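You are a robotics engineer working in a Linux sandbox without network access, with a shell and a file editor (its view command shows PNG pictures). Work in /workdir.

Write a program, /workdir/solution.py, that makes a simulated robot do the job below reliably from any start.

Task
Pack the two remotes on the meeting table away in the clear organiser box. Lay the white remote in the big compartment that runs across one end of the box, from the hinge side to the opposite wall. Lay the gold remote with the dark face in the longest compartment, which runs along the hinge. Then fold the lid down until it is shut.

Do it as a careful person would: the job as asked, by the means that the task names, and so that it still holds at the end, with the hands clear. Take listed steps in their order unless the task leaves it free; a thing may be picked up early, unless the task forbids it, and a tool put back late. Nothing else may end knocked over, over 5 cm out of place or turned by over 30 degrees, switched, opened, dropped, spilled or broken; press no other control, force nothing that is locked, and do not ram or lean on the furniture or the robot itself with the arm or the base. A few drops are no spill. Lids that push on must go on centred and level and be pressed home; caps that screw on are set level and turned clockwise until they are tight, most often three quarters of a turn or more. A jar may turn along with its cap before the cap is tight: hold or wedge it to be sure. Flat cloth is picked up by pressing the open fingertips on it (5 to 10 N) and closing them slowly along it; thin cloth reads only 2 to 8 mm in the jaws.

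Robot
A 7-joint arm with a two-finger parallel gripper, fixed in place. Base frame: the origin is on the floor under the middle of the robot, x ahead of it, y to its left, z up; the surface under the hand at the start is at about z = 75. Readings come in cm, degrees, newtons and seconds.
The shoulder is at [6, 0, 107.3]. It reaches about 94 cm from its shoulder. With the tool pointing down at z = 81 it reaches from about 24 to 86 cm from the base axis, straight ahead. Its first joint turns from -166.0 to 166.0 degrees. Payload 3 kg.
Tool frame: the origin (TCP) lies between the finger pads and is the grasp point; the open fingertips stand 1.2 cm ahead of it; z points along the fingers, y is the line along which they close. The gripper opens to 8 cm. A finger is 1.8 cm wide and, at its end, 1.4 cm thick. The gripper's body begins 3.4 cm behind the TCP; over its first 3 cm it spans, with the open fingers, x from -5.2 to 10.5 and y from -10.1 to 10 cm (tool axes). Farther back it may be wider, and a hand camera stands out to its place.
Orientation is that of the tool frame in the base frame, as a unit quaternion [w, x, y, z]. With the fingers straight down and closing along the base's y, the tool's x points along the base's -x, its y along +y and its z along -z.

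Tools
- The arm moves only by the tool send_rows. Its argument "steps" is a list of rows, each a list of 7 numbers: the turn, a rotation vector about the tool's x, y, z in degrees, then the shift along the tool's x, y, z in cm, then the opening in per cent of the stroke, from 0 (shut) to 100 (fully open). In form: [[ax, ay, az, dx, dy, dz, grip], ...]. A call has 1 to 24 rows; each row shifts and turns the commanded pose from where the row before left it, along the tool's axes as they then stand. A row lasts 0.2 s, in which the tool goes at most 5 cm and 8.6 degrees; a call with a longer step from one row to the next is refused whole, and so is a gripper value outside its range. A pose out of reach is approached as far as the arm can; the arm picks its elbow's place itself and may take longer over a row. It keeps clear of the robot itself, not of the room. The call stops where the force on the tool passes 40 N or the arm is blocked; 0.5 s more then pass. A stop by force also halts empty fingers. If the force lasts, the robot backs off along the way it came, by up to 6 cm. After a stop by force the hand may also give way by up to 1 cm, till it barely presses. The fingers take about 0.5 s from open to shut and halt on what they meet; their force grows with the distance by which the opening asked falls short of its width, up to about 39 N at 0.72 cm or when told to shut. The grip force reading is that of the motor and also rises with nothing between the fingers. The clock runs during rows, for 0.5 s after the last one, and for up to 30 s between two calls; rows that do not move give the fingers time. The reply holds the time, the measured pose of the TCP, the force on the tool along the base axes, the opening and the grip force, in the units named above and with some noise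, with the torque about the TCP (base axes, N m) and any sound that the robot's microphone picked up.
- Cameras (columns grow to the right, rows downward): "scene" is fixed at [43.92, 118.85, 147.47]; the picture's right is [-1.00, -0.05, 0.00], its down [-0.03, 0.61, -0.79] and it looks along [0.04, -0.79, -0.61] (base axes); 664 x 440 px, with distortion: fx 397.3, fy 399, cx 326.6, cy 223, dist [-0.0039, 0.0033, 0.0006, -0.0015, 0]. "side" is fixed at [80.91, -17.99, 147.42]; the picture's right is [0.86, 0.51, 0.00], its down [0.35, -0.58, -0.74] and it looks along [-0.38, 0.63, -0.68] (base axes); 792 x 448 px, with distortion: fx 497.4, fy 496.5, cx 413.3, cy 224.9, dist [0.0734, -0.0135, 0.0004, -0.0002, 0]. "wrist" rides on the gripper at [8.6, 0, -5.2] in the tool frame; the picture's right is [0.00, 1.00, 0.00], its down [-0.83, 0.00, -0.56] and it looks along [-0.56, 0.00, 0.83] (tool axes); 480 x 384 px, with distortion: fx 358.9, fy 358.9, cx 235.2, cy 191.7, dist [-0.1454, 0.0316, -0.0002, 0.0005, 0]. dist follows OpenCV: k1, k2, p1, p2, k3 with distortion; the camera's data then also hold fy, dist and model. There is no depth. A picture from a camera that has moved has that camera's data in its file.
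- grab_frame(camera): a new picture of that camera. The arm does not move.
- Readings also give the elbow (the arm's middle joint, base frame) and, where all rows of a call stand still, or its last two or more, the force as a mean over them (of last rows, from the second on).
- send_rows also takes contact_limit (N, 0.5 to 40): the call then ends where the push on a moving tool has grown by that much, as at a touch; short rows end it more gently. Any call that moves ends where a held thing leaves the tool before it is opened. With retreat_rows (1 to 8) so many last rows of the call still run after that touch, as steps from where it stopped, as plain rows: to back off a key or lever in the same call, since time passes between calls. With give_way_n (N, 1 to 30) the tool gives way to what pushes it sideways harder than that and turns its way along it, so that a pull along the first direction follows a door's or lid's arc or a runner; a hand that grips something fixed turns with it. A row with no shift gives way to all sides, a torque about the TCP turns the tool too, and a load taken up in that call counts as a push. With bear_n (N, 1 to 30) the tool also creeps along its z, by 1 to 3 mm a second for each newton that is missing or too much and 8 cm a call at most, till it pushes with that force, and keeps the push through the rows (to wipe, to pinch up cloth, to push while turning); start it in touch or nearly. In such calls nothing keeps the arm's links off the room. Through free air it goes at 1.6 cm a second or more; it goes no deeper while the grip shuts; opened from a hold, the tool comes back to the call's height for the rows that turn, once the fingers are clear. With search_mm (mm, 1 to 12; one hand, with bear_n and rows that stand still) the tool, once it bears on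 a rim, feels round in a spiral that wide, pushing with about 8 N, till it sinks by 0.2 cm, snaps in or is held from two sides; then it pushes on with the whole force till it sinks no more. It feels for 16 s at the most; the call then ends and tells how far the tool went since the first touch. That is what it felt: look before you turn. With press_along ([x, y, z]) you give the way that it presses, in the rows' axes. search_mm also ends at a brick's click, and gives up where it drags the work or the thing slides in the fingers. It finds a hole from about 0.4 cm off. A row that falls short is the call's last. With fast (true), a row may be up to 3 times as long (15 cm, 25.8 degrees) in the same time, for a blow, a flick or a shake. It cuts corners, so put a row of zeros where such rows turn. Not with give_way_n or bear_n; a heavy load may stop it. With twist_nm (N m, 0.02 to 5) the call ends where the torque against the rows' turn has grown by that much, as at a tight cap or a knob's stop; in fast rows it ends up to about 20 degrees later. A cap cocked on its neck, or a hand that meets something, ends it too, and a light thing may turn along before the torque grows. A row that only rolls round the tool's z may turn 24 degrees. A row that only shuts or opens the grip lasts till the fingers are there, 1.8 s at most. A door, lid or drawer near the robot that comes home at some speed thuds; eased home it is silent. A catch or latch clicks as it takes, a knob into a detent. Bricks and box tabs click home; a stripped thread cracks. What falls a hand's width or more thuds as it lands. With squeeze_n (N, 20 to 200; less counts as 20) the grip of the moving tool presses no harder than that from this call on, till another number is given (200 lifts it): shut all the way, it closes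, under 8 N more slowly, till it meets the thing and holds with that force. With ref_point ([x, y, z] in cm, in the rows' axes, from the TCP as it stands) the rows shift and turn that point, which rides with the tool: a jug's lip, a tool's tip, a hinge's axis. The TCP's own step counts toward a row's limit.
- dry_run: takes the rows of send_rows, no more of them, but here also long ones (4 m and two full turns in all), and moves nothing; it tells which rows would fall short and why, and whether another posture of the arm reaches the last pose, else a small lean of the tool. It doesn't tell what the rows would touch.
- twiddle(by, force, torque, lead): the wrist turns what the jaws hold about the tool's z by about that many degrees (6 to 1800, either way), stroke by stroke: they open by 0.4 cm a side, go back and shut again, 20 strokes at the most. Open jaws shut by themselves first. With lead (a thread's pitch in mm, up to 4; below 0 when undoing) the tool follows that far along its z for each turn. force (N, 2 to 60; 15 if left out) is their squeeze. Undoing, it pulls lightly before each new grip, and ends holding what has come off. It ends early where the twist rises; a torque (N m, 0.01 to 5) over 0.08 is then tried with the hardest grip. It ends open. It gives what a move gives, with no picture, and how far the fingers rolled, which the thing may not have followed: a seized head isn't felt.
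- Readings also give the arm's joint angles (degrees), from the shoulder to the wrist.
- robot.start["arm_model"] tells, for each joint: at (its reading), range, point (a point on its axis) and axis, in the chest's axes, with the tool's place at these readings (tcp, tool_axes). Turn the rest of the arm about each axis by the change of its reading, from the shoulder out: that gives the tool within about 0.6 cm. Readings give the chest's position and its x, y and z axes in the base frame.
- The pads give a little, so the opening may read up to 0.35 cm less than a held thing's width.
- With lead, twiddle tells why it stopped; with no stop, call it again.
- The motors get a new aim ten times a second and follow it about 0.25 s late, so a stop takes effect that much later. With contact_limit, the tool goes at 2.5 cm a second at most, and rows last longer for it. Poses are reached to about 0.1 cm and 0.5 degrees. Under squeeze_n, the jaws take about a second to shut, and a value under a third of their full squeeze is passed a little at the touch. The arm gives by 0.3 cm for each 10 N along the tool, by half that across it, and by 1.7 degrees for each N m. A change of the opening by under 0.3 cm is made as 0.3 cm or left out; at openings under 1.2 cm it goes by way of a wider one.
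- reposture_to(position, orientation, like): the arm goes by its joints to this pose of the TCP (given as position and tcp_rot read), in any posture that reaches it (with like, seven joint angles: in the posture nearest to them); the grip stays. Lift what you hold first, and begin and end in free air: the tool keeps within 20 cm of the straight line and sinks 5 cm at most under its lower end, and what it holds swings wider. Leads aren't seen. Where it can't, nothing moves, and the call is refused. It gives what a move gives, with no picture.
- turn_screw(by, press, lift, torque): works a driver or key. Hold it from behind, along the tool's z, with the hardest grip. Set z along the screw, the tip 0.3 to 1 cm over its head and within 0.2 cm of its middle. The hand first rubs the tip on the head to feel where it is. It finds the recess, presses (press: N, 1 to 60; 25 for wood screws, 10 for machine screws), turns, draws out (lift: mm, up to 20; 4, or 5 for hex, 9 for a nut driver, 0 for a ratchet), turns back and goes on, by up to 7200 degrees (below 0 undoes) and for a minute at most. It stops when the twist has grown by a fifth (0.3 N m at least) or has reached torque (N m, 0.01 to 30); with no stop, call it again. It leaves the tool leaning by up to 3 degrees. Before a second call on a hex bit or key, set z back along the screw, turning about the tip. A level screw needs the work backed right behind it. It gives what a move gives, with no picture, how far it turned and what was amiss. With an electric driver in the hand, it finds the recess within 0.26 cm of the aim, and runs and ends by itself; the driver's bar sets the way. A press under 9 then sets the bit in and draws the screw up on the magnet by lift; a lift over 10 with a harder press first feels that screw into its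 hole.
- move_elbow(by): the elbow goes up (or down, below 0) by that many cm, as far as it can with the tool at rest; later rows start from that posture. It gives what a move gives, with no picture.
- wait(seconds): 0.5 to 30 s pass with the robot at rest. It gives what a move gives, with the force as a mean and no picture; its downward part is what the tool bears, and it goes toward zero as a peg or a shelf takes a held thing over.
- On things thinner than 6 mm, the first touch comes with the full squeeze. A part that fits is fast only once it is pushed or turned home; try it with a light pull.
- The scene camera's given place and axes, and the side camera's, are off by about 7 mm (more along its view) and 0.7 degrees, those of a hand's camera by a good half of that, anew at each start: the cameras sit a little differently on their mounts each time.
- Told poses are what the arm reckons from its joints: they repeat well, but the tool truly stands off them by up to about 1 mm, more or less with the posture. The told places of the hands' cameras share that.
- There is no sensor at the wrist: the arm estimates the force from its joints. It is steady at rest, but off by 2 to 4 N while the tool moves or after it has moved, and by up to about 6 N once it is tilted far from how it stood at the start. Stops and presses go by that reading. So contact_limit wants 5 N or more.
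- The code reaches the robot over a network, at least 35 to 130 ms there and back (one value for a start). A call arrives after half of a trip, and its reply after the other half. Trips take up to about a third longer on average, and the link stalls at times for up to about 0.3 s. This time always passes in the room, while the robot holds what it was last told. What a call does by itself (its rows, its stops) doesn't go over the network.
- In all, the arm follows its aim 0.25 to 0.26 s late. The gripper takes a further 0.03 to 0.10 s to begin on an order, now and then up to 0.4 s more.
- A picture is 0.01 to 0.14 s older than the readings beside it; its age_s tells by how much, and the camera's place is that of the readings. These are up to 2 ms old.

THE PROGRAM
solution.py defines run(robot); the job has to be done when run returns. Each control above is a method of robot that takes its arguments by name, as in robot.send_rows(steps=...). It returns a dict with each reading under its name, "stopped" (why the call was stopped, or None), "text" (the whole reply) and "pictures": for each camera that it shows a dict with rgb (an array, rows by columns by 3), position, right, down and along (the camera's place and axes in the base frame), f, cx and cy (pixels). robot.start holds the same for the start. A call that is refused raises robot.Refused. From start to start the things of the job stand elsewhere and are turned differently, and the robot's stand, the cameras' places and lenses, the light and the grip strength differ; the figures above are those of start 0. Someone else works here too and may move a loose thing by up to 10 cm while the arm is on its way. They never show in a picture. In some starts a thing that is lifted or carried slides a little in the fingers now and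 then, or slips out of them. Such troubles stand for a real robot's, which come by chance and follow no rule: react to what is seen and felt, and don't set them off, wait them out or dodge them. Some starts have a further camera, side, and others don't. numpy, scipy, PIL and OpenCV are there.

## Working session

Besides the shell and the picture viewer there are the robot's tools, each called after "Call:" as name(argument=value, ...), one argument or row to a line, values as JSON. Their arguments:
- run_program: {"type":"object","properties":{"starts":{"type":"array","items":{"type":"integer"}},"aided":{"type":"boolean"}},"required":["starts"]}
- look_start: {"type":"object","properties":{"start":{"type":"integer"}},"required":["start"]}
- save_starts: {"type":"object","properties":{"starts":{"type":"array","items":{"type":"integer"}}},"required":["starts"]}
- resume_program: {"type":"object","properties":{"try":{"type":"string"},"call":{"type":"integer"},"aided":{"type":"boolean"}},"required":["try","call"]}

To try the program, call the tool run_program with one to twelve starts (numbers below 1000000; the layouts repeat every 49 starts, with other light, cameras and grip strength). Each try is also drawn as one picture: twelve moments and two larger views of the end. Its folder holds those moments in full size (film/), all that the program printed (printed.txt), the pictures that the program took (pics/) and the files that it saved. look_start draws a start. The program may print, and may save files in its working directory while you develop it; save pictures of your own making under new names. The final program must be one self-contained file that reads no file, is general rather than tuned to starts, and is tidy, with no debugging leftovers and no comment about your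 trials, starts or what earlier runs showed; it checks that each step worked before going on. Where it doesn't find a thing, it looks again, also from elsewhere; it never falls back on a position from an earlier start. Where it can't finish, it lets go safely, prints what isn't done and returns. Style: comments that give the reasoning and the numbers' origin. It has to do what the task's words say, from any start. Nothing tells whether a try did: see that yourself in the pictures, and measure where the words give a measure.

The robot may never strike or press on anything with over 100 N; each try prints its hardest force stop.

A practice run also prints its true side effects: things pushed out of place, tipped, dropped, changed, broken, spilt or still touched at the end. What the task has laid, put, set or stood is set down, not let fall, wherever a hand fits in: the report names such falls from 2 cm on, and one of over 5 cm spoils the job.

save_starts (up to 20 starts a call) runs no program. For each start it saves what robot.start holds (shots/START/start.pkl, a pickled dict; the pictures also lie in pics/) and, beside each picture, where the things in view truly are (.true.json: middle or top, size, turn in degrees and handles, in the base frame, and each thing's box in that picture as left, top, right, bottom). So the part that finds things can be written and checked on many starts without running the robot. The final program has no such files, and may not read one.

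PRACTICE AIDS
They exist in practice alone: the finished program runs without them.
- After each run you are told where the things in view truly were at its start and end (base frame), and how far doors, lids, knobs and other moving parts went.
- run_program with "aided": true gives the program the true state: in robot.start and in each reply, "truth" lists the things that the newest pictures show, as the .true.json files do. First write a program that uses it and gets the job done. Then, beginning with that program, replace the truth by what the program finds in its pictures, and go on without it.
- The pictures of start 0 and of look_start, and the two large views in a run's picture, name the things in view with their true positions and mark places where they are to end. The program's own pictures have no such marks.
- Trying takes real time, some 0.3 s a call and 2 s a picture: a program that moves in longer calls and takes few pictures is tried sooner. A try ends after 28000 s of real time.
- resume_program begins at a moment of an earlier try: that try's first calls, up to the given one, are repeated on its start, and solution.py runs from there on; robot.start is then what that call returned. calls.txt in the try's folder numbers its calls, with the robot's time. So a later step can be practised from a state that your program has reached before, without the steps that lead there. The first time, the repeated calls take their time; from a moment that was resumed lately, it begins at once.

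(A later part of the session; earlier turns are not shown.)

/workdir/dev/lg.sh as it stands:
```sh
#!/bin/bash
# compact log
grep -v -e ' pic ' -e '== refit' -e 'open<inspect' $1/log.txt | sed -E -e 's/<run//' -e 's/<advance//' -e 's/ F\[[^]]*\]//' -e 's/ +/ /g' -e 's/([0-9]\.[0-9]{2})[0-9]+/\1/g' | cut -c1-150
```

Call:
run_program(
  starts=[114,122,134,144,115,117,119,125,130,131,132,133],
  aided=true,
)

```text
start 114: the program ran to its end; ended at 441 s after 217 calls; force stops 0; side effects: gold remote was let fall 4 cm into its place; picture: runs/050_start114/film.png
truly, at the start (base frame, cm): white office remote middle [77.8, 47.9, 75.9], turned -34.0 degrees; organiser's left compartment top [58.7, 47.7, 75.2], turned -90.0 degrees; gold remote middle [41.0, 40.2, 75.9], turned -161.0 degrees; organiser's long back compartment top [63.2, 30.8, 75.2], turned -90.0 degrees; organiser lid middle [69.1, 36.0, 90.4], turned to 86.0 degrees (shut 0.0, open 191.0); organiser latch middle [67.0, 36.0, 101.0], turned to 26.0 degrees (shut 0.0, open 80.0)
truly, at the end (base frame, cm): white office remote middle [59.5, 47.3, 76.1], turned -91.0 degrees; organiser's left compartment top [59.3, 47.7, 75.2], turned -91.0 degrees; gold remote middle [63.2, 31.5, 76.1], turned 171.0 degrees; organiser's long back compartment top [63.6, 30.8, 75.2], turned -91.0 degrees; organiser lid middle [59.2, 36.0, 81.3], turned to -0.0 degrees (shut 0.0, open 191.0); organiser latch middle [48.5, 36.1, 80.0], turned to 25.9 degrees (shut 0.0, open 80.0); organiser box middle [58.9, 36.0, 77.7], turned -91.0 degrees; power key middle [62.0, 30.9, 77.1], slid to -0.0 (shut 0.0, open 0.1); light key middle [62.3, 32.9, 77.1], slid to -0.0 (shut 0.0, open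 0.1); fan key middle [63.1, 30.7, 77.1], slid to -0.0 (shut 0.0, open 0.1); lock key middle [62.4, 33.9, 77.1], slid to -0.0 (shut 0.0, open 0.1); plus key middle [62.8, 34.9, 77.1], slid to -0.0 (shut 0.0, open 0.1); mode key middle [64.2, 30.5, 77.1], slid to -0.0 (shut 0.0, open 0.1); minus key middle [64.6, 34.7, 77.1], slid to -0.0 (shut 0.0, open 0.1); lock key middle [55.5, 46.1, 77.1], slid to -0.0 (shut 0.0, open 0.1); light key middle [56.6, 46.1, 77.1], slid to -0.0 (shut 0.0, open 0.1)
truly, parts that move: organiser lid turns from 0 (shut) to 191 (open) degrees: 86 at the start, -0 to 86.1 on the way, -0 at the end; organiser latch turns from 0 (shut) to 80 (open) degrees: 26 at the start, 25.9 to 26 on the way, 25.9 at the end; mode key slides from 0 (shut) to 1 (open) mm: -0 at the start, -0 to -0 on the way, -0 at the end; fan key slides from 0 (shut) to 1 (open) mm: -0 at the start, -0 to -0 on the way, -0 at the end; power key slides from 0 (shut) to 1 (open) mm: -0 at the start, -0 to -0 on the way, -0 at the end; swing key slides from 0 (shut) to 1 (open) mm: -0 at the start, -0 to -0 on the way, -0 at the end; sleep key slides from 0 (shut) to 1 (open) mm: -0 at the start, -0 to -0 on the way, -0 at the end; turbo key slides from 0 (shut) to 1 (open) mm: -0 at the start, -0 to -0 on the way, -0 at the end
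Mishap: stopped in row 5: the held thing left the tool; the commanded pose is now the measured one
Mishap: stopped in row 6: the held thing left the tool; the commanded pose is now the measured one

start 122: the program ran to its end; ended at 402 s after 194 calls; force stops 0; side effects: gold remote was let fall 4 cm into its place; picture: runs/050_start122/film.png
truly, at the start (base frame, cm): white office remote middle [76.2, 46.9, 75.9], turned -17.0 degrees; organiser's left compartment top [58.7, 42.7, 75.2], turned -90.0 degrees; gold remote middle [37.3, 45.0, 75.9], turned -89.0 degrees; organiser's long back compartment top [63.2, 25.8, 75.2], turned -90.0 degrees; organiser lid middle [69.1, 31.0, 90.4], turned to 86.0 degrees (shut 0.0, open 191.0); organiser latch middle [67.0, 31.0, 101.0], turned to 26.0 degrees (shut 0.0, open 80.0); pen barrel middle [56.1, 5.9, 75.6], turned 176.0 degrees; pen cap middle [63.1, 8.8, 75.8], turned -96.0 degrees; pen cap middle [61.1, 6.5, 75.8], turned 81.0 degrees; pen barrel middle [58.7, 2.1, 75.6], turned 146.0 degrees; organiser box middle [58.4, 31.0, 77.7], turned -90.0 degrees
truly, at the end (base frame, cm): white office remote middle [59.1, 42.4, 76.1], turned -90.0 degrees; organiser's left compartment top [59.0, 42.7, 75.2], turned -91.0 degrees; gold remote middle [62.8, 26.9, 76.1], turned 172.0 degrees; organiser's long back compartment top [63.3, 25.8, 75.2], turned -91.0 degrees; organiser lid middle [58.8, 31.0, 81.3], turned to -0.0 degrees (shut 0.0, open 191.0); organiser latch middle [48.1, 31.1, 80.0], turned to 25.9 degrees (shut 0.0, open 80.0); organiser box middle [58.6, 31.0, 77.7], turned -91.0 degrees; power key middle [61.6, 26.2, 77.1], slid to -0.0 (shut 0.0, open 0.1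); turbo key middle [61.7, 27.3, 77.1], slid to -0.0 (shut 0.0, open 0.1); light key middle [61.9, 28.3, 77.1], slid to -0.0 (shut 0.0, open 0.1); lock key middle [62.0, 29.2, 77.1], slid to -0.0 (shut 0.0, open 0.1); fan key middle [62.7, 26.0, 77.1], slid to -0.0 (shut 0.0, open 0.1); plus key middle [62.4, 30.3, 77.1], slid to -0.0 (shut 0.0, open 0.1); mode key middle [63.8, 25.9, 77.1], slid to -0.0 (shut 0.0, open 0.1); minus key middle [64.2, 30.0, 77.1], slid to -0.0 (shut 0.0, open 0.1); lock key middle [55.2, 41.1, 77.1], slid to -0.0 (shut 0.0, open 0.1)
truly, parts that move: organiser lid turns from 0 (shut) to 191 (open) degrees: 86 at the start, -0 to 86.3 on the way, -0 at the end; organiser latch turns from 0 (shut) to 80 (open) degrees: 26 at the start, 25.9 to 26 on the way, 25.9 at the end; power key slides from 0 (shut) to 1 (open) mm: -0 at the start, -0 to -0 on the way, -0 at the end; fan key slides from 0 (shut) to 1 (open) mm: -0 at the start, -0 to -0 on the way, -0 at the end; plus key slides from 0 (shut) to 1 (open) mm: -0 at the start, -0 to -0 on the way, -0 at the end; minus key slides from 0 (shut) to 1 (open) mm: -0 at the start, -0 to -0 on the way, -0 at the end; turbo key slides from 0 (shut) to 1 (open) mm: -0 at the start, -0 to -0 on the way, -0 at the end; light key slides from 0 (shut) to 1 (open) mm: -0 at the start, -0 to -0 on the way, -0 at the end

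start 134: the program ran to its end; ended at 403 s after 213 calls; force stops 0; side effects: none; picture: runs/050_start134/film.png
truly, at the start (base frame, cm): white office remote middle [81.8, 36.7, 75.9], turned -142.0 degrees; organiser's left compartment top [63.7, 37.7, 75.2], turned -90.0 degrees; gold remote middle [43.0, 16.1, 75.9], turned -21.0 degrees; organiser's long back compartment top [68.2, 20.8, 75.2], turned -90.0 degrees; organiser lid middle [74.1, 26.0, 90.4], turned to 86.0 degrees (shut 0.0, open 191.0)
truly, at the end (base frame, cm): white office remote middle [64.7, 37.6, 76.1], turned -92.0 degrees; organiser's left compartment top [64.4, 37.8, 75.2], turned -91.0 degrees; gold remote middle [68.8, 20.2, 76.1], turned 6.0 degrees; organiser's long back compartment top [68.6, 20.8, 75.2], turned -91.0 degrees; organiser lid middle [74.7, 25.9, 90.4], turned to 86.4 degrees (shut 0.0, open 191.0); organiser latch middle [72.6, 25.9, 101.0], turned to 25.9 degrees (shut 0.0, open 80.0); minus key middle [68.3, 16.8, 77.1], slid to -0.0 (shut 0.0, open 0.1); timer key middle [67.9, 17.9, 77.1], slid to -0.0 (shut 0.0, open 0.1); eco key middle [67.8, 18.8, 77.1], slid to -0.0 (shut 0.0, open 0.1); clean key middle [69.1, 18.0, 77.1], slid to -0.0 (shut 0.0, open 0.1); swing key middle [67.7, 19.7, 77.1], slid to -0.0 (shut 0.0, open 0.1); quiet key middle [69.0, 18.9, 77.1], slid to -0.0 (shut 0.0, open 0.1); plus key middle [70.1, 17.0, 77.1], slid to -0.0 (shut 0.0, open 0.1); sleep key middle [68.9, 19.9, 77.1], slid to -0.0 (shut 0.0, open 0.1); lock key middle [70.2, 18.1, 77.1], slid to -0.0 (shut 0.0, open 0.1); mode key middle [67.6, 20.9, 77.1], slid to -0.0 (shut 0.0, open 0.1)
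truly, parts that move: organiser lid turns from 0 (shut) to 191 (open) degrees: 86 at the start, -0 to 86.4 on the way, 86.4 at the end; organiser latch turns from 0 (shut) to 80 (open) degrees: 26 at the start, 25.9 to 26 on the way, 25.9 at the end; power key slides from 0 (shut) to 1 (open) mm: -0 at the start, -0 to -0 on the way, -0 at the end; plus key slides from 0 (shut) to 1 (open) mm: -0 at the start, -0 to -0 on the way, -0 at the end; mode key slides from 0 (shut) to 1 (open) mm: -0 at the start, -0 to -0 on the way, -0 at the end; minus key slides from 0 (shut) to 1 (open) mm: -0 at the start, -0 to -0 on the way, -0 at the end; fan key slides from 0 (shut) to 1 (open) mm: -0 at the start, -0 to -0 on the way, -0 at the end; lock key slides from 0 (shut) to 1 (open) mm: -0 at the start, -0 to -0 on the way, -0 at the end
Mishap: stopped in row 5: the held thing left the tool; the commanded pose is now the measured one
Mishap: the hand cannot get up into free air
Mishap: the hand cannot get up into free air
Mishap: the hand cannot get up into free air
Mishap: the hand cannot get up into free air
Mishap: the hand cannot get up into free air
Mishap: the hand cannot get up into free air
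Mishap: the hand cannot get up into free air
Mishap: the hand cannot get up into free air
Mishap: the hand cannot get up into free air
Mishap: the hand cannot get up into free air
Mishap: the hand cannot get up into free air
Mishap: the hand cannot get up into free air
Mishap: the hand cannot get up into free air
Mishap: the hand cannot get up into free air
Mishap: the hand cannot get up into free air
Mishap: the hand cannot get up into free air
Mishap: the hand cannot get up into free air
Mishap: the hand cannot get up into free air
Mishap: the hand cannot get up into free air
Mishap: the hand cannot get up into free air
Giving up: too many steps went wrong
Not done: the gold remote is not in its compartment; the lid is not shut

start 144: the program ran to its end; ended at 509 s after 272 calls; force stops 0; side effects: organiser was pushed out of place; gold remote was let fall 4 cm into its place; picture: runs/050_start144/film.png
truly, at the start (base frame, cm): white office remote middle [74.8, 41.5, 75.9], turned 169.0 degrees; organiser's left compartment top [58.7, 42.7, 75.2], turned -90.0 degrees; gold remote middle [35.7, 13.1, 75.9], turned 35.0 degrees; organiser's long back compartment top [63.2, 25.8, 75.2], turned -90.0 degrees; organiser lid middle [69.1, 31.0, 90.4], turned to 86.0 degrees (shut 0.0, open 191.0); organiser latch middle [67.0, 31.0, 101.0], turned to 26.0 degrees (shut 0.0, open 80.0); power key middle [36.2, 14.4, 76.9], slid to -0.0 (shut 0.0, open 0.1); fan key middle [35.2, 13.7, 76.9], slid to -0.0 (shut 0.0, open 0.1); mode key middle [34.3, 13.1, 76.9], slid to -0.0 (shut 0.0, open 0.1); sleep key middle [35.9, 12.8, 76.9], slid to -0.0 (shut 0.0, open 0.1); swing key middle [35.0, 12.1, 76.9], slid to -0.0 (shut 0.0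, open 0.1); eco key middle [35.5, 11.4, 76.9], slid to -0.0 (shut 0.0, open 0.1); timer key middle [36.1, 10.6, 76.9], slid to -0.0 (shut 0.0, open 0.1); plus key middle [38.4, 10.9, 76.9], slid to -0.0 (shut 0.0, open 0.1); minus key middle [36.9, 9.8, 76.9], slid to -0.0 (shut 0.0, open 0.1)
truly, at the end (base frame, cm): white office remote middle [59.6, 36.2, 76.1], turned 96.0 degrees; organiser's left compartment top [59.6, 36.5, 75.2], turned -83.0 degrees; gold remote middle [65.7, 19.7, 76.1], turned 1.0 degrees; organiser's long back compartment top [66.1, 20.2, 75.2], turned -83.0 degrees; organiser lid middle [61.0, 24.8, 81.3], turned to -0.0 degrees (shut 0.0, open 191.0); organiser latch middle [50.4, 23.5, 80.0], turned to 25.9 degrees (shut 0.0, open 80.0); organiser box middle [60.8, 24.8, 77.7], turned -83.0 degrees; mode key middle [64.5, 20.6, 77.1], slid to -0.0 (shut 0.0, open 0.1); minus key middle [64.8, 16.4, 77.1], slid to -0.0 (shut 0.0, open 0.1); fan key middle [65.7, 20.6, 77.1], slid to -0.0 (shut 0.0, open 0.1); clean key middle [65.7, 17.5, 77.1], slid to -0.0 (shut 0.0, open 0.1); minus key middle [58.6, 34.6, 77.1], slid to -0.0 (shut 0.0, open 0.1); power key middle [66.8, 20.6, 77.1], slid to -0.0 (shut 0.0, open 0.1); plus key middle [66.6, 16.5, 77.1], slid to -0.0 (shut 0.0, open 0.1); power key middle [58.4, 36.1, 77.1], slid to -0.0 (shut 0.0, open 0.1); mode key middle [60.2, 35.4, 77.1], slid to -0.0 (shut 0.0, open 0.1)
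truly, parts that move: organiser lid turns from 0 (shut) to 191 (open) degrees: 86 at the start, -0 to 86.4 on the way, -0 at the end; organiser latch turns from 0 (shut) to 80 (open) degrees: 26 at the start, 25.9 to 26 on the way, 25.9 at the end; power key slides from 0 (shut) to 1 (open) mm: -0 at the start, -0 to -0 on the way, -0 at the end; fan key slides from 0 (shut) to 1 (open) mm: -0 at the start, -0 to -0 on the way, -0 at the end; mode key slides from 0 (shut) to 1 (open) mm: -0 at the start, -0 to -0 on the way, -0 at the end; sleep key slides from 0 (shut) to 1 (open) mm: -0 at the start, -0 to -0 on the way, -0 at the end; swing key slides from 0 (shut) to 1 (open) mm: -0 at the start, -0 to -0 on the way, -0 at the end; eco key slides from 0 (shut) to 1 (open) mm: -0 at the start, -0 to -0 on the way, -0 at the end
Mishap: stopped in row 5: the held thing left the tool; the commanded pose is now the measured one
Mishap: stopped in row 5: the held thing left the tool; the commanded pose is now the measured one
Mishap: the hand met something above the compartment

start 115: the program ran to its end; ended at 200 s after 112 calls; force stops 0; side effects: gold remote was let fall 3 cm into its place; picture: runs/050_start115/film.png
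truly, at the start (base frame, cm): white office remote middle [69.2, 58.8, 75.9], turned 76.0 degrees; organiser's left compartment top [58.7, 47.7, 75.2], turned -90.0 degrees; gold remote middle [36.2, 18.4, 75.9], turned 4.0 degrees; organiser's long back compartment top [63.2, 30.8, 75.2], turned -90.0 degrees; organiser lid middle [69.1, 36.0, 90.4], turned to 86.0 degrees (shut 0.0, open 191.0); organiser latch middle [67.0, 36.0, 101.0], turned to 26.0 degrees (shut 0.0, open 80.0)
truly, at the end (base frame, cm): white office remote middle [58.6, 47.6, 76.1], turned 89.0 degrees; organiser's left compartment top [58.8, 47.7, 75.2], turned -90.0 degrees; gold remote middle [62.7, 31.8, 76.1], turned -8.0 degrees; organiser's long back compartment top [63.2, 30.8, 75.2], turned -90.0 degrees; organiser lid middle [58.7, 36.0, 81.3], turned to -0.0 degrees (shut 0.0, open 191.0); organiser latch middle [48.0, 36.0, 80.0], turned to 26.0 degrees (shut 0.0, open 80.0); organiser box middle [58.5, 36.0, 77.7], turned -90.0 degrees; timer key middle [61.2, 29.8, 77.1], slid to -0.0 (shut 0.0, open 0.1); minus key middle [61.3, 28.6, 77.1], slid to -0.0 (shut 0.0, open 0.1); eco key middle [61.3, 30.7, 77.1], slid to -0.0 (shut 0.0, open 0.1); swing key middle [61.5, 31.6, 77.1], slid to -0.0 (shut 0.0, open 0.1); mode key middle [61.6, 32.8, 77.1], slid to -0.0 (shut 0.0, open 0.1); clean key middle [62.4, 29.6, 77.1], slid to -0.0 (shut 0.0, open 0.1); quiet key middle [62.5, 30.5, 77.1], slid to -0.0 (shut 0.0, open 0.1); sleep key middle [62.6, 31.5, 77.1], slid to -0.0 (shut 0.0, open 0.1); plus key middle [63.1, 28.4, 77.1], slid to -0.0 (shut 0.0, open 0.1)
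truly, parts that move: organiser lid turns from 0 (shut) to 191 (open) degrees: 86 at the start, -0 to 86.1 on the way, -0 at the end; organiser latch turns from 0 (shut) to 80 (open) degrees: 26 at the start, 26 to 26 on the way, 26 at the end; power key slides from 0 (shut) to 1 (open) mm: -0 at the start, -0 to -0 on the way, -0 at the end; turbo key slides from 0 (shut) to 1 (open) mm: -0 at the start, -0 to -0 on the way, -0 at the end; fan key slides from 0 (shut) to 1 (open) mm: -0 at the start, -0 to -0 on the way, -0 at the end; light key slides from 0 (shut) to 1 (open) mm: -0 at the start, -0 to -0 on the way, -0 at the end; sleep key slides from 0 (shut) to 1 (open) mm: -0 at the start, -0 to -0 on the way, -0 at the end; mode key slides from 0 (shut) to 1 (open) mm: -0 at the start, -0 to -0 on the way, -0 at the end

start 117: the program ran to its end; ended at 258 s after 126 calls; force stops 0; side effects: none; picture: runs/050_start117/film.png
truly, at the start (base frame, cm): white office remote middle [54.2, 74.5, 75.9], turned 126.0 degrees; organiser's left compartment top [58.7, 42.7, 75.2], turned -90.0 degrees; gold remote middle [44.4, 28.7, 75.9], turned 3.0 degrees; organiser's long back compartment top [63.2, 25.8, 75.2], turned -90.0 degrees; organiser lid middle [69.1, 31.0, 90.4], turned to 86.0 degrees (shut 0.0, open 191.0); organiser latch middle [67.0, 31.0, 101.0], turned to 26.0 degrees (shut 0.0, open 80.0)
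truly, at the end (base frame, cm): white office remote middle [58.8, 42.6, 76.1], turned 90.0 degrees; organiser's left compartment top [58.9, 42.7, 75.2], turned -90.0 degrees; gold remote middle [62.3, 26.2, 76.1], turned -6.0 degrees; organiser's long back compartment top [63.3, 25.8, 75.2], turned -90.0 degrees; organiser lid middle [58.8, 31.0, 81.3], turned to -0.0 degrees (shut 0.0, open 191.0); organiser latch middle [48.1, 31.0, 80.0], turned to 26.0 degrees (shut 0.0, open 80.0); organiser box middle [58.5, 31.0, 77.7], turned -90.0 degrees; timer key middle [60.9, 24.2, 77.1], slid to -0.0 (shut 0.0, open 0.1); minus key middle [61.0, 23.0, 77.1], slid to -0.0 (shut 0.0, open 0.1); mode key middle [61.2, 27.2, 77.1], slid to -0.0 (shut 0.0, open 0.1); clean key middle [62.0, 24.0, 77.1], slid to -0.0 (shut 0.0, open 0.1); quiet key middle [62.1, 25.0, 77.1], slid to -0.0 (shut 0.0, open 0.1); fan key middle [62.3, 27.1, 77.1], slid to -0.0 (shut 0.0, open 0.1); plus key middle [62.8, 22.8, 77.1], slid to -0.0 (shut 0.0, open 0.1); lock key middle [63.2, 23.9, 77.1], slid to -0.0 (shut 0.0, open 0.1); power key middle [63.5, 26.9, 77.1], slid to -0.0 (shut 0.0, open 0.1)
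truly, parts that move: organiser lid turns from 0 (shut) to 191 (open) degrees: 86 at the start, -0 to 86 on the way, -0 at the end; organiser latch turns from 0 (shut) to 80 (open) degrees: 26 at the start, 26 to 26 on the way, 26 at the end; plus key slides from 0 (shut) to 1 (open) mm: -0 at the start, -0 to -0 on the way, -0 at the end; lock key slides from 0 (shut) to 1 (open) mm: -0 at the start, -0 to -0 on the way, -0 at the end; clean key slides from 0 (shut) to 1 (open) mm: -0 at the start, -0 to -0 on the way, -0 at the end; light key slides from 0 (shut) to 1 (open) mm: -0 at the start, -0 to -0 on the way, -0 at the end; minus key slides from 0 (shut) to 1 (open) mm: -0 at the start, -0 to -0 on the way, -0 at the end; quiet key slides from 0 (shut) to 1 (open) mm: -0 at the start, -0 to -0 on the way, -0 at the end

start 119: the program ran to its end; ended at 170 s after 94 calls; force stops 0; side effects: none; picture: runs/050_start119/film.png
truly, at the start (base frame, cm): white office remote middle [57.3, 71.3, 75.9], turned -18.0 degrees; organiser's left compartment top [53.7, 42.7, 75.2], turned -90.0 degrees; gold remote middle [37.9, 27.7, 75.9], turned 12.0 degrees; organiser's long back compartment top [58.2, 25.8, 75.2], turned -90.0 degrees; organiser lid middle [64.1, 31.0, 90.4], turned to 86.0 degrees (shut 0.0, open 191.0); organiser latch middle [62.0, 31.0, 101.0], turned to 26.0 degrees (shut 0.0, open 80.0)
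truly, at the end (base frame, cm): white office remote middle [53.2, 42.4, 76.1], turned -90.0 degrees; organiser's left compartment top [53.8, 42.7, 75.2], turned -90.0 degrees; gold remote middle [57.5, 28.2, 76.1], turned -6.0 degrees; organiser's long back compartment top [58.2, 25.8, 75.2], turned -90.0 degrees; organiser lid middle [53.7, 31.0, 81.3], turned to -0.0 degrees (shut 0.0, open 191.0); organiser latch middle [43.0, 31.0, 80.0], turned to 26.0 degrees (shut 0.0, open 80.0); organiser box middle [53.5, 31.0, 77.7], turned -90.0 degrees; timer key middle [56.1, 26.1, 77.1], slid to -0.0 (shut 0.0, open 0.1); minus key middle [56.2, 25.0, 77.1], slid to -0.0 (shut 0.0, open 0.1); mode key middle [56.4, 29.1, 77.1], slid to -0.0 (shut 0.0, open 0.1); plus key middle [58.0, 24.8, 77.1], slid to -0.0 (shut 0.0, open 0.1); fan key middle [57.6, 29.0, 77.1], slid to -0.0 (shut 0.0, open 0.1); lock key middle [58.4, 25.9, 77.1], slid to -0.0 (shut 0.0, open 0.1); light key middle [58.5, 26.8, 77.1], slid to -0.0 (shut 0.0, open 0.1); power key middle [58.7, 28.9, 77.1], slid to -0.0 (shut 0.0, open 0.1); lock key middle [49.2, 41.1, 77.1], slid to -0.0 (shut 0.0, open 0.1)
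truly, parts that move: organiser lid turns from 0 (shut) to 191 (open) degrees: 86 at the start, -0 to 86 on the way, -0 at the end; organiser latch turns from 0 (shut) to 80 (open) degrees: 26 at the start, 26 to 26 on the way, 26 at the end; plus key slides from 0 (shut) to 1 (open) mm: -0 at the start, -0 to -0 on the way, -0 at the end; lock key slides from 0 (shut) to 1 (open) mm: -0 at the start, -0 to -0 on the way, -0 at the end; light key slides from 0 (shut) to 1 (open) mm: -0 at the start, -0 to -0 on the way, -0 at the end; clean key slides from 0 (shut) to 1 (open) mm: -0 at the start, -0 to -0 on the way, -0 at the end; turbo key slides from 0 (shut) to 1 (open) mm: -0 at the start, -0 to -0 on the way, -0 at the end; quiet key slides from 0 (shut) to 1 (open) mm: -0 at the start, -0 to -0 on the way, -0 at the end

start 125: the program ran to its end; ended at 161 s after 93 calls; force stops 0; side effects: none; picture: runs/050_start125/film.png
truly, at the start (base frame, cm): white office remote middle [93.8, 15.7, 75.9], turned 102.0 degrees; organiser's left compartment top [75.3, -14.8, 75.2], turned -135.0 degrees; gold remote middle [49.2, -14.0, 75.9], turned -53.0 degrees; organiser's long back compartment top [66.5, -29.9, 75.2], turned -135.0 degrees; organiser lid middle [74.3, -30.5, 90.4], turned to 86.0 degrees (shut 0.0, open 191.0); minus key middle [46.0, -15.3, 76.9], slid to -0.0 (shut 0.0, open 0.1); plus key middle [47.1, -16.7, 76.9], slid to -0.0 (shut 0.0, open 0.1); pen barrel middle [47.5, -39.0, 75.6], turned 131.0 degrees
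truly, at the end (base frame, cm): white office remote middle [75.2, -14.9, 76.1], turned 45.0 degrees; organiser's left compartment top [75.2, -14.7, 75.2], turned -135.0 degrees; gold remote middle [64.2, -32.0, 76.1], turned -42.0 degrees; organiser's long back compartment top [66.4, -29.9, 75.2], turned -135.0 degrees; organiser lid middle [66.9, -23.0, 81.3], turned to -0.0 degrees (shut 0.0, open 191.0); organiser latch middle [59.3, -15.5, 80.0], turned to 26.0 degrees (shut 0.0, open 80.0); organiser box middle [66.7, -22.9, 77.7], turned -135.0 degrees; mode key middle [63.9, -30.6, 77.1], slid to -0.0 (shut 0.0, open 0.1); eco key middle [62.5, -32.2, 77.1], slid to -0.0 (shut 0.0, open 0.1); timer key middle [61.9, -32.9, 77.1], slid to -0.0 (shut 0.0, open 0.1); fan key middle [64.8, -31.4, 77.1], slid to -0.0 (shut 0.0, open 0.1); sleep key middle [64.0, -32.2, 77.1], slid to -0.0 (shut 0.0, open 0.1); minus key middle [61.3, -33.9, 77.1], slid to -0.0 (shut 0.0, open 0.1); clean key middle [62.8, -33.6, 77.1], slid to -0.0 (shut 0.0, open 0.1); power key middle [65.6, -32.1, 77.1], slid to -0.0 (shut 0.0, open 0.1); lock key middle [63.6, -34.4, 77.1], slid to -0.0 (shut 0.0, open 0.1)
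truly, parts that move: organiser lid turns from 0 (shut) to 191 (open) degrees: 86 at the start, -0 to 86 on the way, -0 at the end; minus key slides from 0 (shut) to 1 (open) mm: -0 at the start, -0 to -0 on the way, -0 at the end; plus key slides from 0 (shut) to 1 (open) mm: -0 at the start, -0 to -0 on the way, -0 at the end; organiser latch turns from 0 (shut) to 80 (open) degrees: 26 at the start, 26 to 26 on the way, 26 at the end; power key slides from 0 (shut) to 1 (open) mm: -0 at the start, -0 to -0 on the way, -0 at the end; fan key slides from 0 (shut) to 1 (open) mm: -0 at the start, -0 to -0 on the way, -0 at the end; mode key slides from 0 (shut) to 1 (open) mm: -0 at the start, -0 to -0 on the way, -0 at the end; turbo key slides from 0 (shut) to 1 (open) mm: -0 at the start, -0 to -0 on the way, -0 at the end

start 130: the program ran to its end; ended at 195 s after 117 calls; force stops 0; side effects: gold remote was let fall 4 cm into its place; picture: runs/050_start130/film.png
truly, at the start (base frame, cm): white office remote middle [41.0, 62.6, 75.9], turned -53.0 degrees; organiser's left compartment top [58.7, 37.7, 75.2], turned -90.0 degrees; gold remote middle [40.6, 24.4, 75.9], turned -153.0 degrees; organiser's long back compartment top [63.2, 20.8, 75.2], turned -90.0 degrees; organiser lid middle [69.1, 26.0, 90.4], turned to 86.0 degrees (shut 0.0, open 191.0); organiser latch middle [67.0, 26.0, 101.0], turned to 26.0 degrees (shut 0.0, open 80.0); power key middle [39.9, 23.2, 76.9], slid to -0.0 (shut 0.0, open 0.1); fan key middle [41.0, 23.7, 76.9], slid to -0.0 (shut 0.0, open 0.1); turbo key middle [39.4, 24.2, 76.9], slid to -0.0 (shut 0.0, open 0.1); mode key middle [42.0, 24.2, 76.9], slid to -0.0 (shut 0.0, open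 0.1); sleep key middle [40.4, 24.7, 76.9], slid to -0.0 (shut 0.0, open 0.1); light key middle [39.0, 25.0, 76.9], slid to -0.0 (shut 0.0, open 0.1); swing key middle [41.5, 25.2, 76.9], slid to -0.0 (shut 0.0, open 0.1); quiet key middle [40.0, 25.6, 76.9], slid to -0.0 (shut 0.0, open 0.1); lock key middle [38.6, 25.9, 76.9], slid to -0.0 (shut 0.0, open 0.1); eco key middle [41.0, 26.1, 76.9], slid to -0.0 (shut 0.0, open 0.1)
truly, at the end (base frame, cm): white office remote middle [57.6, 37.4, 76.1], turned -97.0 degrees; organiser's left compartment top [58.8, 37.7, 75.2], turned -90.0 degrees; gold remote middle [62.7, 21.9, 76.1], turned 174.0 degrees; organiser's long back compartment top [63.2, 20.8, 75.2], turned -90.0 degrees; organiser lid middle [58.8, 26.0, 81.3], turned to -0.0 degrees (shut 0.0, open 191.0); organiser latch middle [48.1, 26.0, 80.0], turned to 26.0 degrees (shut 0.0, open 80.0); organiser box middle [58.5, 26.0, 77.7], turned -90.0 degrees; power key middle [61.5, 21.2, 77.1], slid to -0.0 (shut 0.0, open 0.1); lock key middle [61.8, 24.2, 77.1], slid to -0.0 (shut 0.0, open 0.1); fan key middle [62.6, 21.0, 77.1], slid to -0.0 (shut 0.0, open 0.1); plus key middle [62.2, 25.3, 77.1], slid to -0.0 (shut 0.0, open 0.1); mode key middle [63.7, 20.9, 77.1], slid to -0.0 (shut 0.0, open 0.1); lock key middle [53.5, 36.6, 77.1], slid to -0.0 (shut 0.0, open 0.1); minus key middle [64.0, 25.1, 77.1], slid to -0.0 (shut 0.0, open 0.1); light key middle [54.6, 36.5, 77.1], slid to -0.0 (shut 0.0, open 0.1); turbo key middle [55.6, 36.4, 77.1], slid to -0.0 (shut 0.0, open 0.1)
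truly, parts that move: organiser lid turns from 0 (shut) to 191 (open) degrees: 86 at the start, -0 to 86 on the way, -0 at the end; organiser latch turns from 0 (shut) to 80 (open) degrees: 26 at the start, 26 to 26 on the way, 26 at the end; power key slides from 0 (shut) to 1 (open) mm: -0 at the start, -0 to -0 on the way, -0 at the end; fan key slides from 0 (shut) to 1 (open) mm: -0 at the start, -0 to -0 on the way, -0 at the end; turbo key slides from 0 (shut) to 1 (open) mm: -0 at the start, -0 to -0 on the way, -0 at the end; mode key slides from 0 (shut) to 1 (open) mm: -0 at the start, -0 to -0 on the way, -0 at the end; sleep key slides from 0 (shut) to 1 (open) mm: -0 at the start, -0 to -0 on the way, -0 at the end; light key slides from 0 (shut) to 1 (open) mm: -0 at the start, -0 to -0 on the way, -0 at the end
Mishap: stopped in row 7: the held thing left the tool; the commanded pose is now the measured one
Mishap: stopped in row 5: the held thing left the tool; the commanded pose is now the measured one

start 131: the program ran to its end; ended at 744 s after 224 calls; force stops 0; side effects: none; picture: runs/050_start131/film.png
truly, at the start (base frame, cm): white office remote middle [21.0, 77.1, 75.9], turned -71.0 degrees; organiser's left compartment top [42.3, 53.7, 75.2], turned 0.0 degrees; gold remote middle [34.9, 32.2, 75.9], turned -150.0 degrees; organiser's long back compartment top [59.2, 58.2, 75.2], turned 0.0 degrees; organiser lid middle [54.0, 64.1, 90.4], turned to 86.0 degrees (shut 0.0, open 191.0); organiser latch middle [54.0, 62.0, 101.0], turned to 26.0 degrees (shut 0.0, open 80.0)
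truly, at the end (base frame, cm): white office remote middle [42.5, 53.6, 76.1], turned -180.0 degrees; organiser's left compartment top [42.3, 53.8, 75.2], turned 0.0 degrees; gold remote middle [55.9, 60.1, 76.3], turned 88.0 degrees; organiser's long back compartment top [59.2, 58.2, 75.2], turned 0.0 degrees; organiser lid middle [54.0, 53.7, 81.3], turned to -0.0 degrees (shut 0.0, open 191.0); organiser latch middle [54.0, 43.0, 80.0], turned to 26.0 degrees (shut 0.0, open 80.0); organiser box middle [54.0, 53.5, 77.7], turned 0.0 degrees; battery cover middle [52.2, 60.2, 77.1], slid to 0.0 (shut 0.0, open 5.4); minus key middle [44.0, 52.4, 77.1], slid to -0.0 (shut 0.0, open 0.1); swing key middle [43.7, 55.4, 77.1], slid to -0.0 (shut 0.0, open 0.1); eco key middle [43.7, 56.5, 77.1], slid to -0.0 (shut 0.0, open 0.1); mode key middle [43.4, 54.1, 77.1], slid to -0.0 (shut 0.0, open 0.1); timer key middle [43.7, 57.6, 77.1], slid to -0.0 (shut 0.0, open 0.1); sleep key middle [42.5, 55.4, 77.1], slid to -0.0 (shut 0.0, open 0.1); power key middle [42.5, 52.4, 77.1], slid to -0.0 (shut 0.0, open 0.1); quiet key middle [42.4, 56.5, 77.1], slid to -0.0 (shut 0.0, open 0.1)
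truly, parts that move: organiser lid turns from 0 (shut) to 191 (open) degrees: 86 at the start, -0 to 86.1 on the way, -0 at the end; organiser latch turns from 0 (shut) to 80 (open) degrees: 26 at the start, 26 to 26 on the way, 26 at the end; minus key slides from 0 (shut) to 1 (open) mm: -0 at the start, -0 to -0 on the way, -0 at the end; mode key slides from 0 (shut) to 1 (open) mm: -0 at the start, -0 to -0 on the way, -0 at the end; plus key slides from 0 (shut) to 1 (open) mm: -0 at the start, -0 to -0 on the way, -0 at the end; fan key slides from 0 (shut) to 1 (open) mm: -0 at the start, -0 to -0 on the way, -0 at the end; power key slides from 0 (shut) to 1 (open) mm: -0 at the start, -0 to -0 on the way, -0 at the end; timer key slides from 0 (shut) to 1 (open) mm: -0 at the start, -0 to -0 on the way, -0 at the end
Mishap: stopped in row 4: the held thing left the tool; the commanded pose is now the measured one
Giving up: the gold remote was not found
Not done: the gold remote is not in its compartment

start 132: the program ran to its end; ended at 233 s after 127 calls; force stops 0; side effects: gold remote was let fall 3 cm into its place; picture: runs/050_start132/film.png
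truly, at the start (base frame, cm): white office remote middle [30.9, 67.4, 75.9], turned -125.0 degrees; organiser's left compartment top [46.7, 36.4, 75.2], turned -45.0 degrees; gold remote middle [59.6, 2.4, 75.9], turned 41.0 degrees; organiser's long back compartment top [61.7, 27.6, 75.2], turned -45.0 degrees; organiser lid middle [62.3, 35.5, 90.4], turned to 86.0 degrees (shut 0.0, open 191.0); organiser latch middle [60.8, 34.0, 101.0], turned to 26.0 degrees (shut 0.0, open 80.0)
truly, at the end (base frame, cm): white office remote middle [46.4, 36.0, 76.1], turned -45.0 degrees; organiser's left compartment top [46.7, 36.4, 75.2], turned -45.0 degrees; gold remote middle [59.8, 29.1, 76.1], turned 55.0 degrees; organiser's long back compartment top [61.8, 27.6, 75.2], turned -45.0 degrees; organiser lid middle [54.9, 28.1, 81.3], turned to -0.0 degrees (shut 0.0, open 191.0); organiser latch middle [47.4, 20.5, 80.0], turned to 26.0 degrees (shut 0.0, open 80.0); lock key middle [44.5, 32.2, 77.1], slid to -0.0 (shut 0.0, open 0.1); light key middle [45.3, 33.0, 77.1], slid to -0.0 (shut 0.0, open 0.1); clean key middle [43.6, 33.1, 77.1], slid to -0.0 (shut 0.0, open 0.1); quiet key middle [44.4, 33.9, 77.1], slid to -0.0 (shut 0.0, open 0.1); turbo key middle [46.0, 33.8, 77.1], slid to -0.0 (shut 0.0, open 0.1); timer key middle [42.7, 34.0, 77.1], slid to -0.0 (shut 0.0, open 0.1); organiser box middle [54.8, 27.9, 77.7], turned -45.0 degrees; sleep key middle [45.1, 34.7, 77.1], slid to -0.0 (shut 0.0, open 0.1); eco key middle [43.4, 34.8, 77.1], slid to -0.0 (shut 0.0, open 0.1); fan key middle [46.7, 35.0, 77.1], slid to -0.0 (shut 0.0, open 0.1)
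truly, parts that move: organiser lid turns from 0 (shut) to 191 (open) degrees: 86 at the start, -0 to 86.2 on the way, -0 at the end; organiser latch turns from 0 (shut) to 80 (open) degrees: 26 at the start, 26 to 26 on the way, 26 at the end; minus key slides from 0 (shut) to 1 (open) mm: -0 at the start, -0 to -0 on the way, -0 at the end; fan key slides from 0 (shut) to 1 (open) mm: -0 at the start, -0 to -0 on the way, -0 at the end; mode key slides from 0 (shut) to 1 (open) mm: -0 at the start, -0 to -0 on the way, -0 at the end; power key slides from 0 (shut) to 1 (open) mm: -0 at the start, -0 to -0 on the way, -0 at the end; sleep key slides from 0 (shut) to 1 (open) mm: -0 at the start, -0 to -0 on the way, -0 at the end; swing key slides from 0 (shut) to 1 (open) mm: -0 at the start, -0 to -0 on the way, -0 at the end
Mishap: stopped in row 7: the held thing left the tool; the commanded pose is now the measured one

start 133: the program ran to its end; ended at 167 s after 100 calls; force stops 0; side effects: gold remote was let fall 4 cm into its place; picture: runs/050_start133/film.png
truly, at the start (base frame, cm): white office remote middle [52.6, 78.2, 75.9], turned 149.0 degrees; organiser's left compartment top [58.7, 47.7, 75.2], turned -90.0 degrees; gold remote middle [37.4, 23.5, 75.9], turned -180.0 degrees; organiser's long back compartment top [63.2, 30.8, 75.2], turned -90.0 degrees; organiser lid middle [69.1, 36.0, 90.4], turned to 86.0 degrees (shut 0.0, open 191.0)
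truly, at the end (base frame, cm): white office remote middle [58.4, 47.5, 76.1], turned 91.0 degrees; organiser's left compartment top [58.8, 47.7, 75.2], turned -90.0 degrees; gold remote middle [62.5, 31.8, 76.1], turned 174.0 degrees; organiser's long back compartment top [63.2, 30.8, 75.2], turned -90.0 degrees; organiser lid middle [58.7, 36.0, 81.3], turned to -0.0 degrees (shut 0.0, open 191.0); organiser latch middle [48.1, 36.0, 80.0], turned to 26.0 degrees (shut 0.0, open 80.0); organiser box middle [58.5, 36.0, 77.7], turned -90.0 degrees; power key middle [61.3, 31.1, 77.1], slid to -0.0 (shut 0.0, open 0.1); turbo key middle [61.4, 32.2, 77.1], slid to -0.0 (shut 0.0, open 0.1); fan key middle [62.4, 31.0, 77.1], slid to -0.0 (shut 0.0, open 0.1); plus key middle [62.0, 35.2, 77.1], slid to -0.0 (shut 0.0, open 0.1); mode key middle [63.6, 30.9, 77.1], slid to -0.0 (shut 0.0, open 0.1); minus key middle [63.7, 35.0, 77.1], slid to -0.0 (shut 0.0, open 0.1); minus key middle [57.2, 45.9, 77.1], slid to -0.0 (shut 0.0, open 0.1); power key middle [57.2, 47.5, 77.1], slid to -0.0 (shut 0.0, open 0.1); mode key middle [58.9, 46.6, 77.1], slid to -0.0 (shut 0.0, open 0.1)
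truly, parts that move: organiser lid turns from 0 (shut) to 191 (open) degrees: 86 at the start, -0 to 86.1 on the way, -0 at the end; organiser latch turns from 0 (shut) to 80 (open) degrees: 26 at the start, 26 to 26 on the way, 26 at the end; minus key slides from 0 (shut) to 1 (open) mm: -0 at the start, -0 to -0 on the way, -0 at the end; power key slides from 0 (shut) to 1 (open) mm: -0 at the start, -0 to -0 on the way, -0 at the end; timer key slides from 0 (shut) to 1 (open) mm: -0 at the start, -0 to -0 on the way, -0 at the end; plus key slides from 0 (shut) to 1 (open) mm: -0 at the start, -0 to -0 on the way, -0 at the end; clean key slides from 0 (shut) to 1 (open) mm: -0 at the start, -0 to -0 on the way, -0 at the end; eco key slides from 0 (shut) to 1 (open) mm: -0 at the start, -0 to -0 on the way, -0 at the end
```

```bash
cd /workdir/dev; python3 sm.py 050 | cut -c1-420; ./lg.sh ../runs/050_start134 | tail -62 | head -36
```

```text
050_start114 free hold42 m45 thud@37:swing_lid<fold untw slide touch@59:slide<adv untw stage grip [84:Mishap: stopped in row 5: the held thing left the tool; the commanded po] stage grip [109:Mishap: stopped in row 6: the held thing left the tool; the commanded po] hold42 m38 h1.6 grip free h4.0 grip hold54 m44 untw
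     lid 86.0 box [58.4 36. ] 0  ->  lid -0.0 box [58.9 36.1] -1 | [ 0.4 11.3 76.1] 0 0 | [ 4.4 -4.5 76.1] -98 0
050_start115 slide touch@28:slide<adv h1.4 grip h4.0 grip hold54 m44 thud@105:swing_lid<fold untw
     lid 86.0 box [58.4 36. ] 0  ->  lid -0.0 box [58.5 36. ] 0 | [ 0.1 11.6 76.1] 179 0 | [ 4.2 -4.2 76.1] 82 0
050_start117 h1.5 grip untw free slide touch@63:slide<adv h4.0 grip free hold54 m37 untw
     lid 86.0 box [58.4 31. ] 0  ->  lid -0.0 box [58.6 31. ] 0 | [ 0.2 11.6 76.1] -180 0 | [ 3.7 -4.8 76.1] 84 0
050_start119 h1.3 grip untw h3.9 grip hold54 m31 thud@87:swing_lid<fold untw
     lid 86.0 box [53.4 31. ] 0  ->  lid -0.0 box [53.5 31. ] 0 | [-0.3 11.4 76.1] 0 0 | [ 4. -2.8 76.1] 84 0
050_start122 free hold54 m37 untw slide touch@59:slide<adv stage grip hold54 m30 h1.9 grip free h4.0 grip hold54 m37 untw
     lid 86.0 box [58.4 31. ] 0  ->  lid -0.0 box [58.6 31.1] -1 | [ 0.3 11.4 76.1] 1 0 | [ 4.3 -4.1 76.1] -97 0
050_start125 h1.4 grip h3.8 grip hold54 m36 untw
     lid 86.0 box [ 66.8 -22.9] -45  ->  lid -0.0 box [ 66.7 -22.8] -45 | [ 0.4 11.6 76.1] -180 0 | [ 4.7 -8.3 76.1] 93 0
050_start130 h1.6 grip [38:Mishap: stopped in row 7: the held thing left the tool; the commanded po] untw h4.0 grip [62:Mishap: stopped in row 5: the held thing left the tool; the commanded po] h4.0 grip untw hold54 m31 untw
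     lid 86.0 box [58.4 26. ] 0  ->  lid -0.0 box [58.5 26. ] 0 | [-0.9 11.4 76.1] -7 0 | [ 4.2 -4.1 76.1] -96 0
050_start131 h1.6 grip h4.0 grip h4.0 h3.8 [71:Mishap: stopped in row 4: the held thing left the tool; the commanded po] free free free free free hold54 m45 thud@124:swing_lid<fold untw free free free free free free free free free free free free free free free [223:Giving up: the gold remote was not found] [223:Not done: the gold remote is not in its compartment]
     lid 86.0 box [54. 53.4] 90  ->  lid -0.0 box [54. 53.5] 90 | [ 0.1 11.5 76.1] -180 0 | [ 6.6 -1.9 76.3] 88 180
050_start132 h1.6 grip h4.1 grip [65:Mishap: stopped in row 7: the held thing left the tool; the commanded po] free h3.8 grip h3.9 hold54 m18 untw
     lid 86.0 box [54.7 27.9] 45  ->  lid -0.0 box [54.8 27.9] 45 | [-0.2 11.6 76.1] 0 0 | [ 4.4 -2.7 76.1] 100 0
050_start133 h1.5 grip h1.1 h1.4 h4.0 grip hold54 m43 untw
     lid 86.0 box [58.4 36. ] 0  ->  lid -0.0 box [58.5 36. ] 0 | [-0.1 11.5 76.1] -179 0 | [ 4. -4.2 76.1] -96 0
050_start134 free hold54 m35 thud@37:swing_lid<fold untw slide touch@59:slide<adv stage grip hold54 m30 h1.9 grip h4.2 grip [161:Mishap: stopped in row 5: the held thing left the tool; the commanded po] h3.9 grip [194:Mishap: the hand cannot get up into free air] [195:Mishap: the hand cannot get up into free air] [196:Mishap: the hand cannot get up into free air] [197:Mishap: the hand cannot get up into free air] [19
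     lid 86.0 box [63.4 26. ] 0  ->  lid 86.4 box [63.9 26.1] -1 | [ 0.6 11.5 76.1] -1 0 | [ 5. -5.8 76.1] 97 0
050_start144 hold54 m37 untw slide touch@56:slide<adv stage grip [80:Mishap: stopped in row 5: the held thing left the tool; the commanded po] stage grip hold54 m30 h1.9 grip [148:Mishap: stopped in row 5: the held thing left the tool; the commanded po] h1.9 grip h1.8 touch@180:pack<adva [180:Mishap: the hand met something above the compartment] touch@185:set_down< h1.6 grip h4.0 grip untw hold54 m23 untw
     lid 86.0 box [58.4 31. ] 0  ->  lid -0.0 box [60.8 24.8] 7 | [ 0.2 11.5 76.1] 179 0 | [ 4.3 -5.7 76.1] 84 0
 close look 0.81 0.22 0.35
#179 t365.6 take<pack n4 p[40.96, 11.73, 79.8] w6.7 q[112, -46, -111, 166, 27, -17, 75] 
#180 t367.7 feel<take<pack n7 p[40.83, 11.72, 76.66] w6.7 q[117, -53, -119, 164, 25, -22, 71] 
#181 t369.2 open<take<pack n1 p[40.82, 11.72, 76.67] w4.65 q[117, -53, -119, 164, 25, -22, 71] 
 grip -1.0 1.6 6.7 [5.02 0. 3.36] 
#183 t370.9 back_off<take<pack n5 p[40.9, 11.77, 83.12] w4.65 q[105, -39, -100, 168, 30, -11, 78] 
 lid 86.4 box [63.9 26.1] -1 | [ 0.6 11.5 76.1] -1 0 | [-20.6 -9.1 82.3] 69 1
 boxcheck [1. 0.69 0.64] [ 0.3 5.7 10.8]
 boxcheck [0.92 0.63 0.6 ] [0. 4.2 6.1]
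 in hand 0.99 [ 0. 0. -0.] [-0. 0.33 -0. ]
#188 t376.8 go<pack n9 p[63.83, 15.61, 89.67] w4.65 q[148, -42, -117, 116, 95, -28, -21] 
 lid 86.4 box [63.9 26.1] -1 | [ 0.6 11.5 76.1] -1 0 | [ 0.5 -5.3 86.6] 107 43
#189 t378.2 go<pack n3 p[66.81, 15.47, 89.57] w4.65 q[150, -47, -118, 107, 101, -31, -32] 
 lid 86.4 box [63.9 26.1] -1 | [ 0.6 11.5 76.1] -1 0 | [ 3.5 -5.3 86.5] 107 43
 in hand 0.97 [ 0. 0. -0.09] [-0. 1.3 -0. ]
#191 t381.8 feel<pack n14 p[67.33, 15.54, 83.1] w4.65 q[157, -49, -128, 110, 87, -24, -17] 
 lid 86.4 box [63.9 26.1] -1 | [ 0.6 11.5 76.1] -1 0 | [ 4. -5.2 80. ] 107 43
#192 t383.2 open<let_go<pack n3 p[67.34, 15.51, 83.09] w5.16 q[157, -50, -128, 108, 90, -25, -21] 
 lid 86.4 box [63.9 26.1] -1 | [ 0.6 11.5 76.1] -1 0 | [ 5. -5.8 76.1] 97 0
#193 t384.8 back_off<let_go<pack n5 p[66.72, 15.58, 89.55] w5.16 q[152, -46, -120, 107, 102, -30, -32] 
#194 t386.8 reposture<untwist<inspect n8 p[65.26, 15.56, 102.78] w5.16 q[163, -26, -141, 94, 163, -33, -82] 
>> Mishap: the hand cannot get up into free air
#195 t387.6 reposture<untwist<inspect n4 p[65.23, 15.56, 103.0] w5.16 q[163, -25, -141, 94, 163, -33, -83] 
>> Mishap: the hand cannot get up into free air
#196 t388.5 reposture<untwist<inspect n3 p[65.18, 15.61, 103.28] w5.16 q[162, -25, -141, 94, 163, -33, -83] 
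>> Mishap: the hand cannot get up into free air
#197 t389.3 reposture<untwist<inspect n3 p[65.17, 15.61, 103.35] w5.16 q[162, -25, -141, 94, 163, -33, -82] 
>> Mishap: the hand cannot get up into free air
#198 t390.2 reposture<untwist<inspect n3 p[65.14, 15.61, 103.44] w5.16 q[162, -25, -141, 94, 163, -33, -82] 
>> Mishap: the hand cannot get up into free air
#199 t391.0 reposture<untwist<inspect n3 p[65.15, 15.55, 103.5] w5.16 q[162, -25, -140, 95, 164, -33, -83] 
>> Mishap: the hand cannot get up into free air
#200 t391.9 reposture<untwist<inspect n3 p[65.15, 15.55, 103.62] w5.16 q[162, -25, -140, 94, 164, -33, -83] 
>> Mishap: the hand cannot get up into free air
#201 t392.7 reposture<untwist<inspect n3 p[65.13, 15.56, 103.73] w5.16 q[162, -25, -140, 94, 164, -33, -83] 
>> Mishap: the hand cannot get up into free air
```

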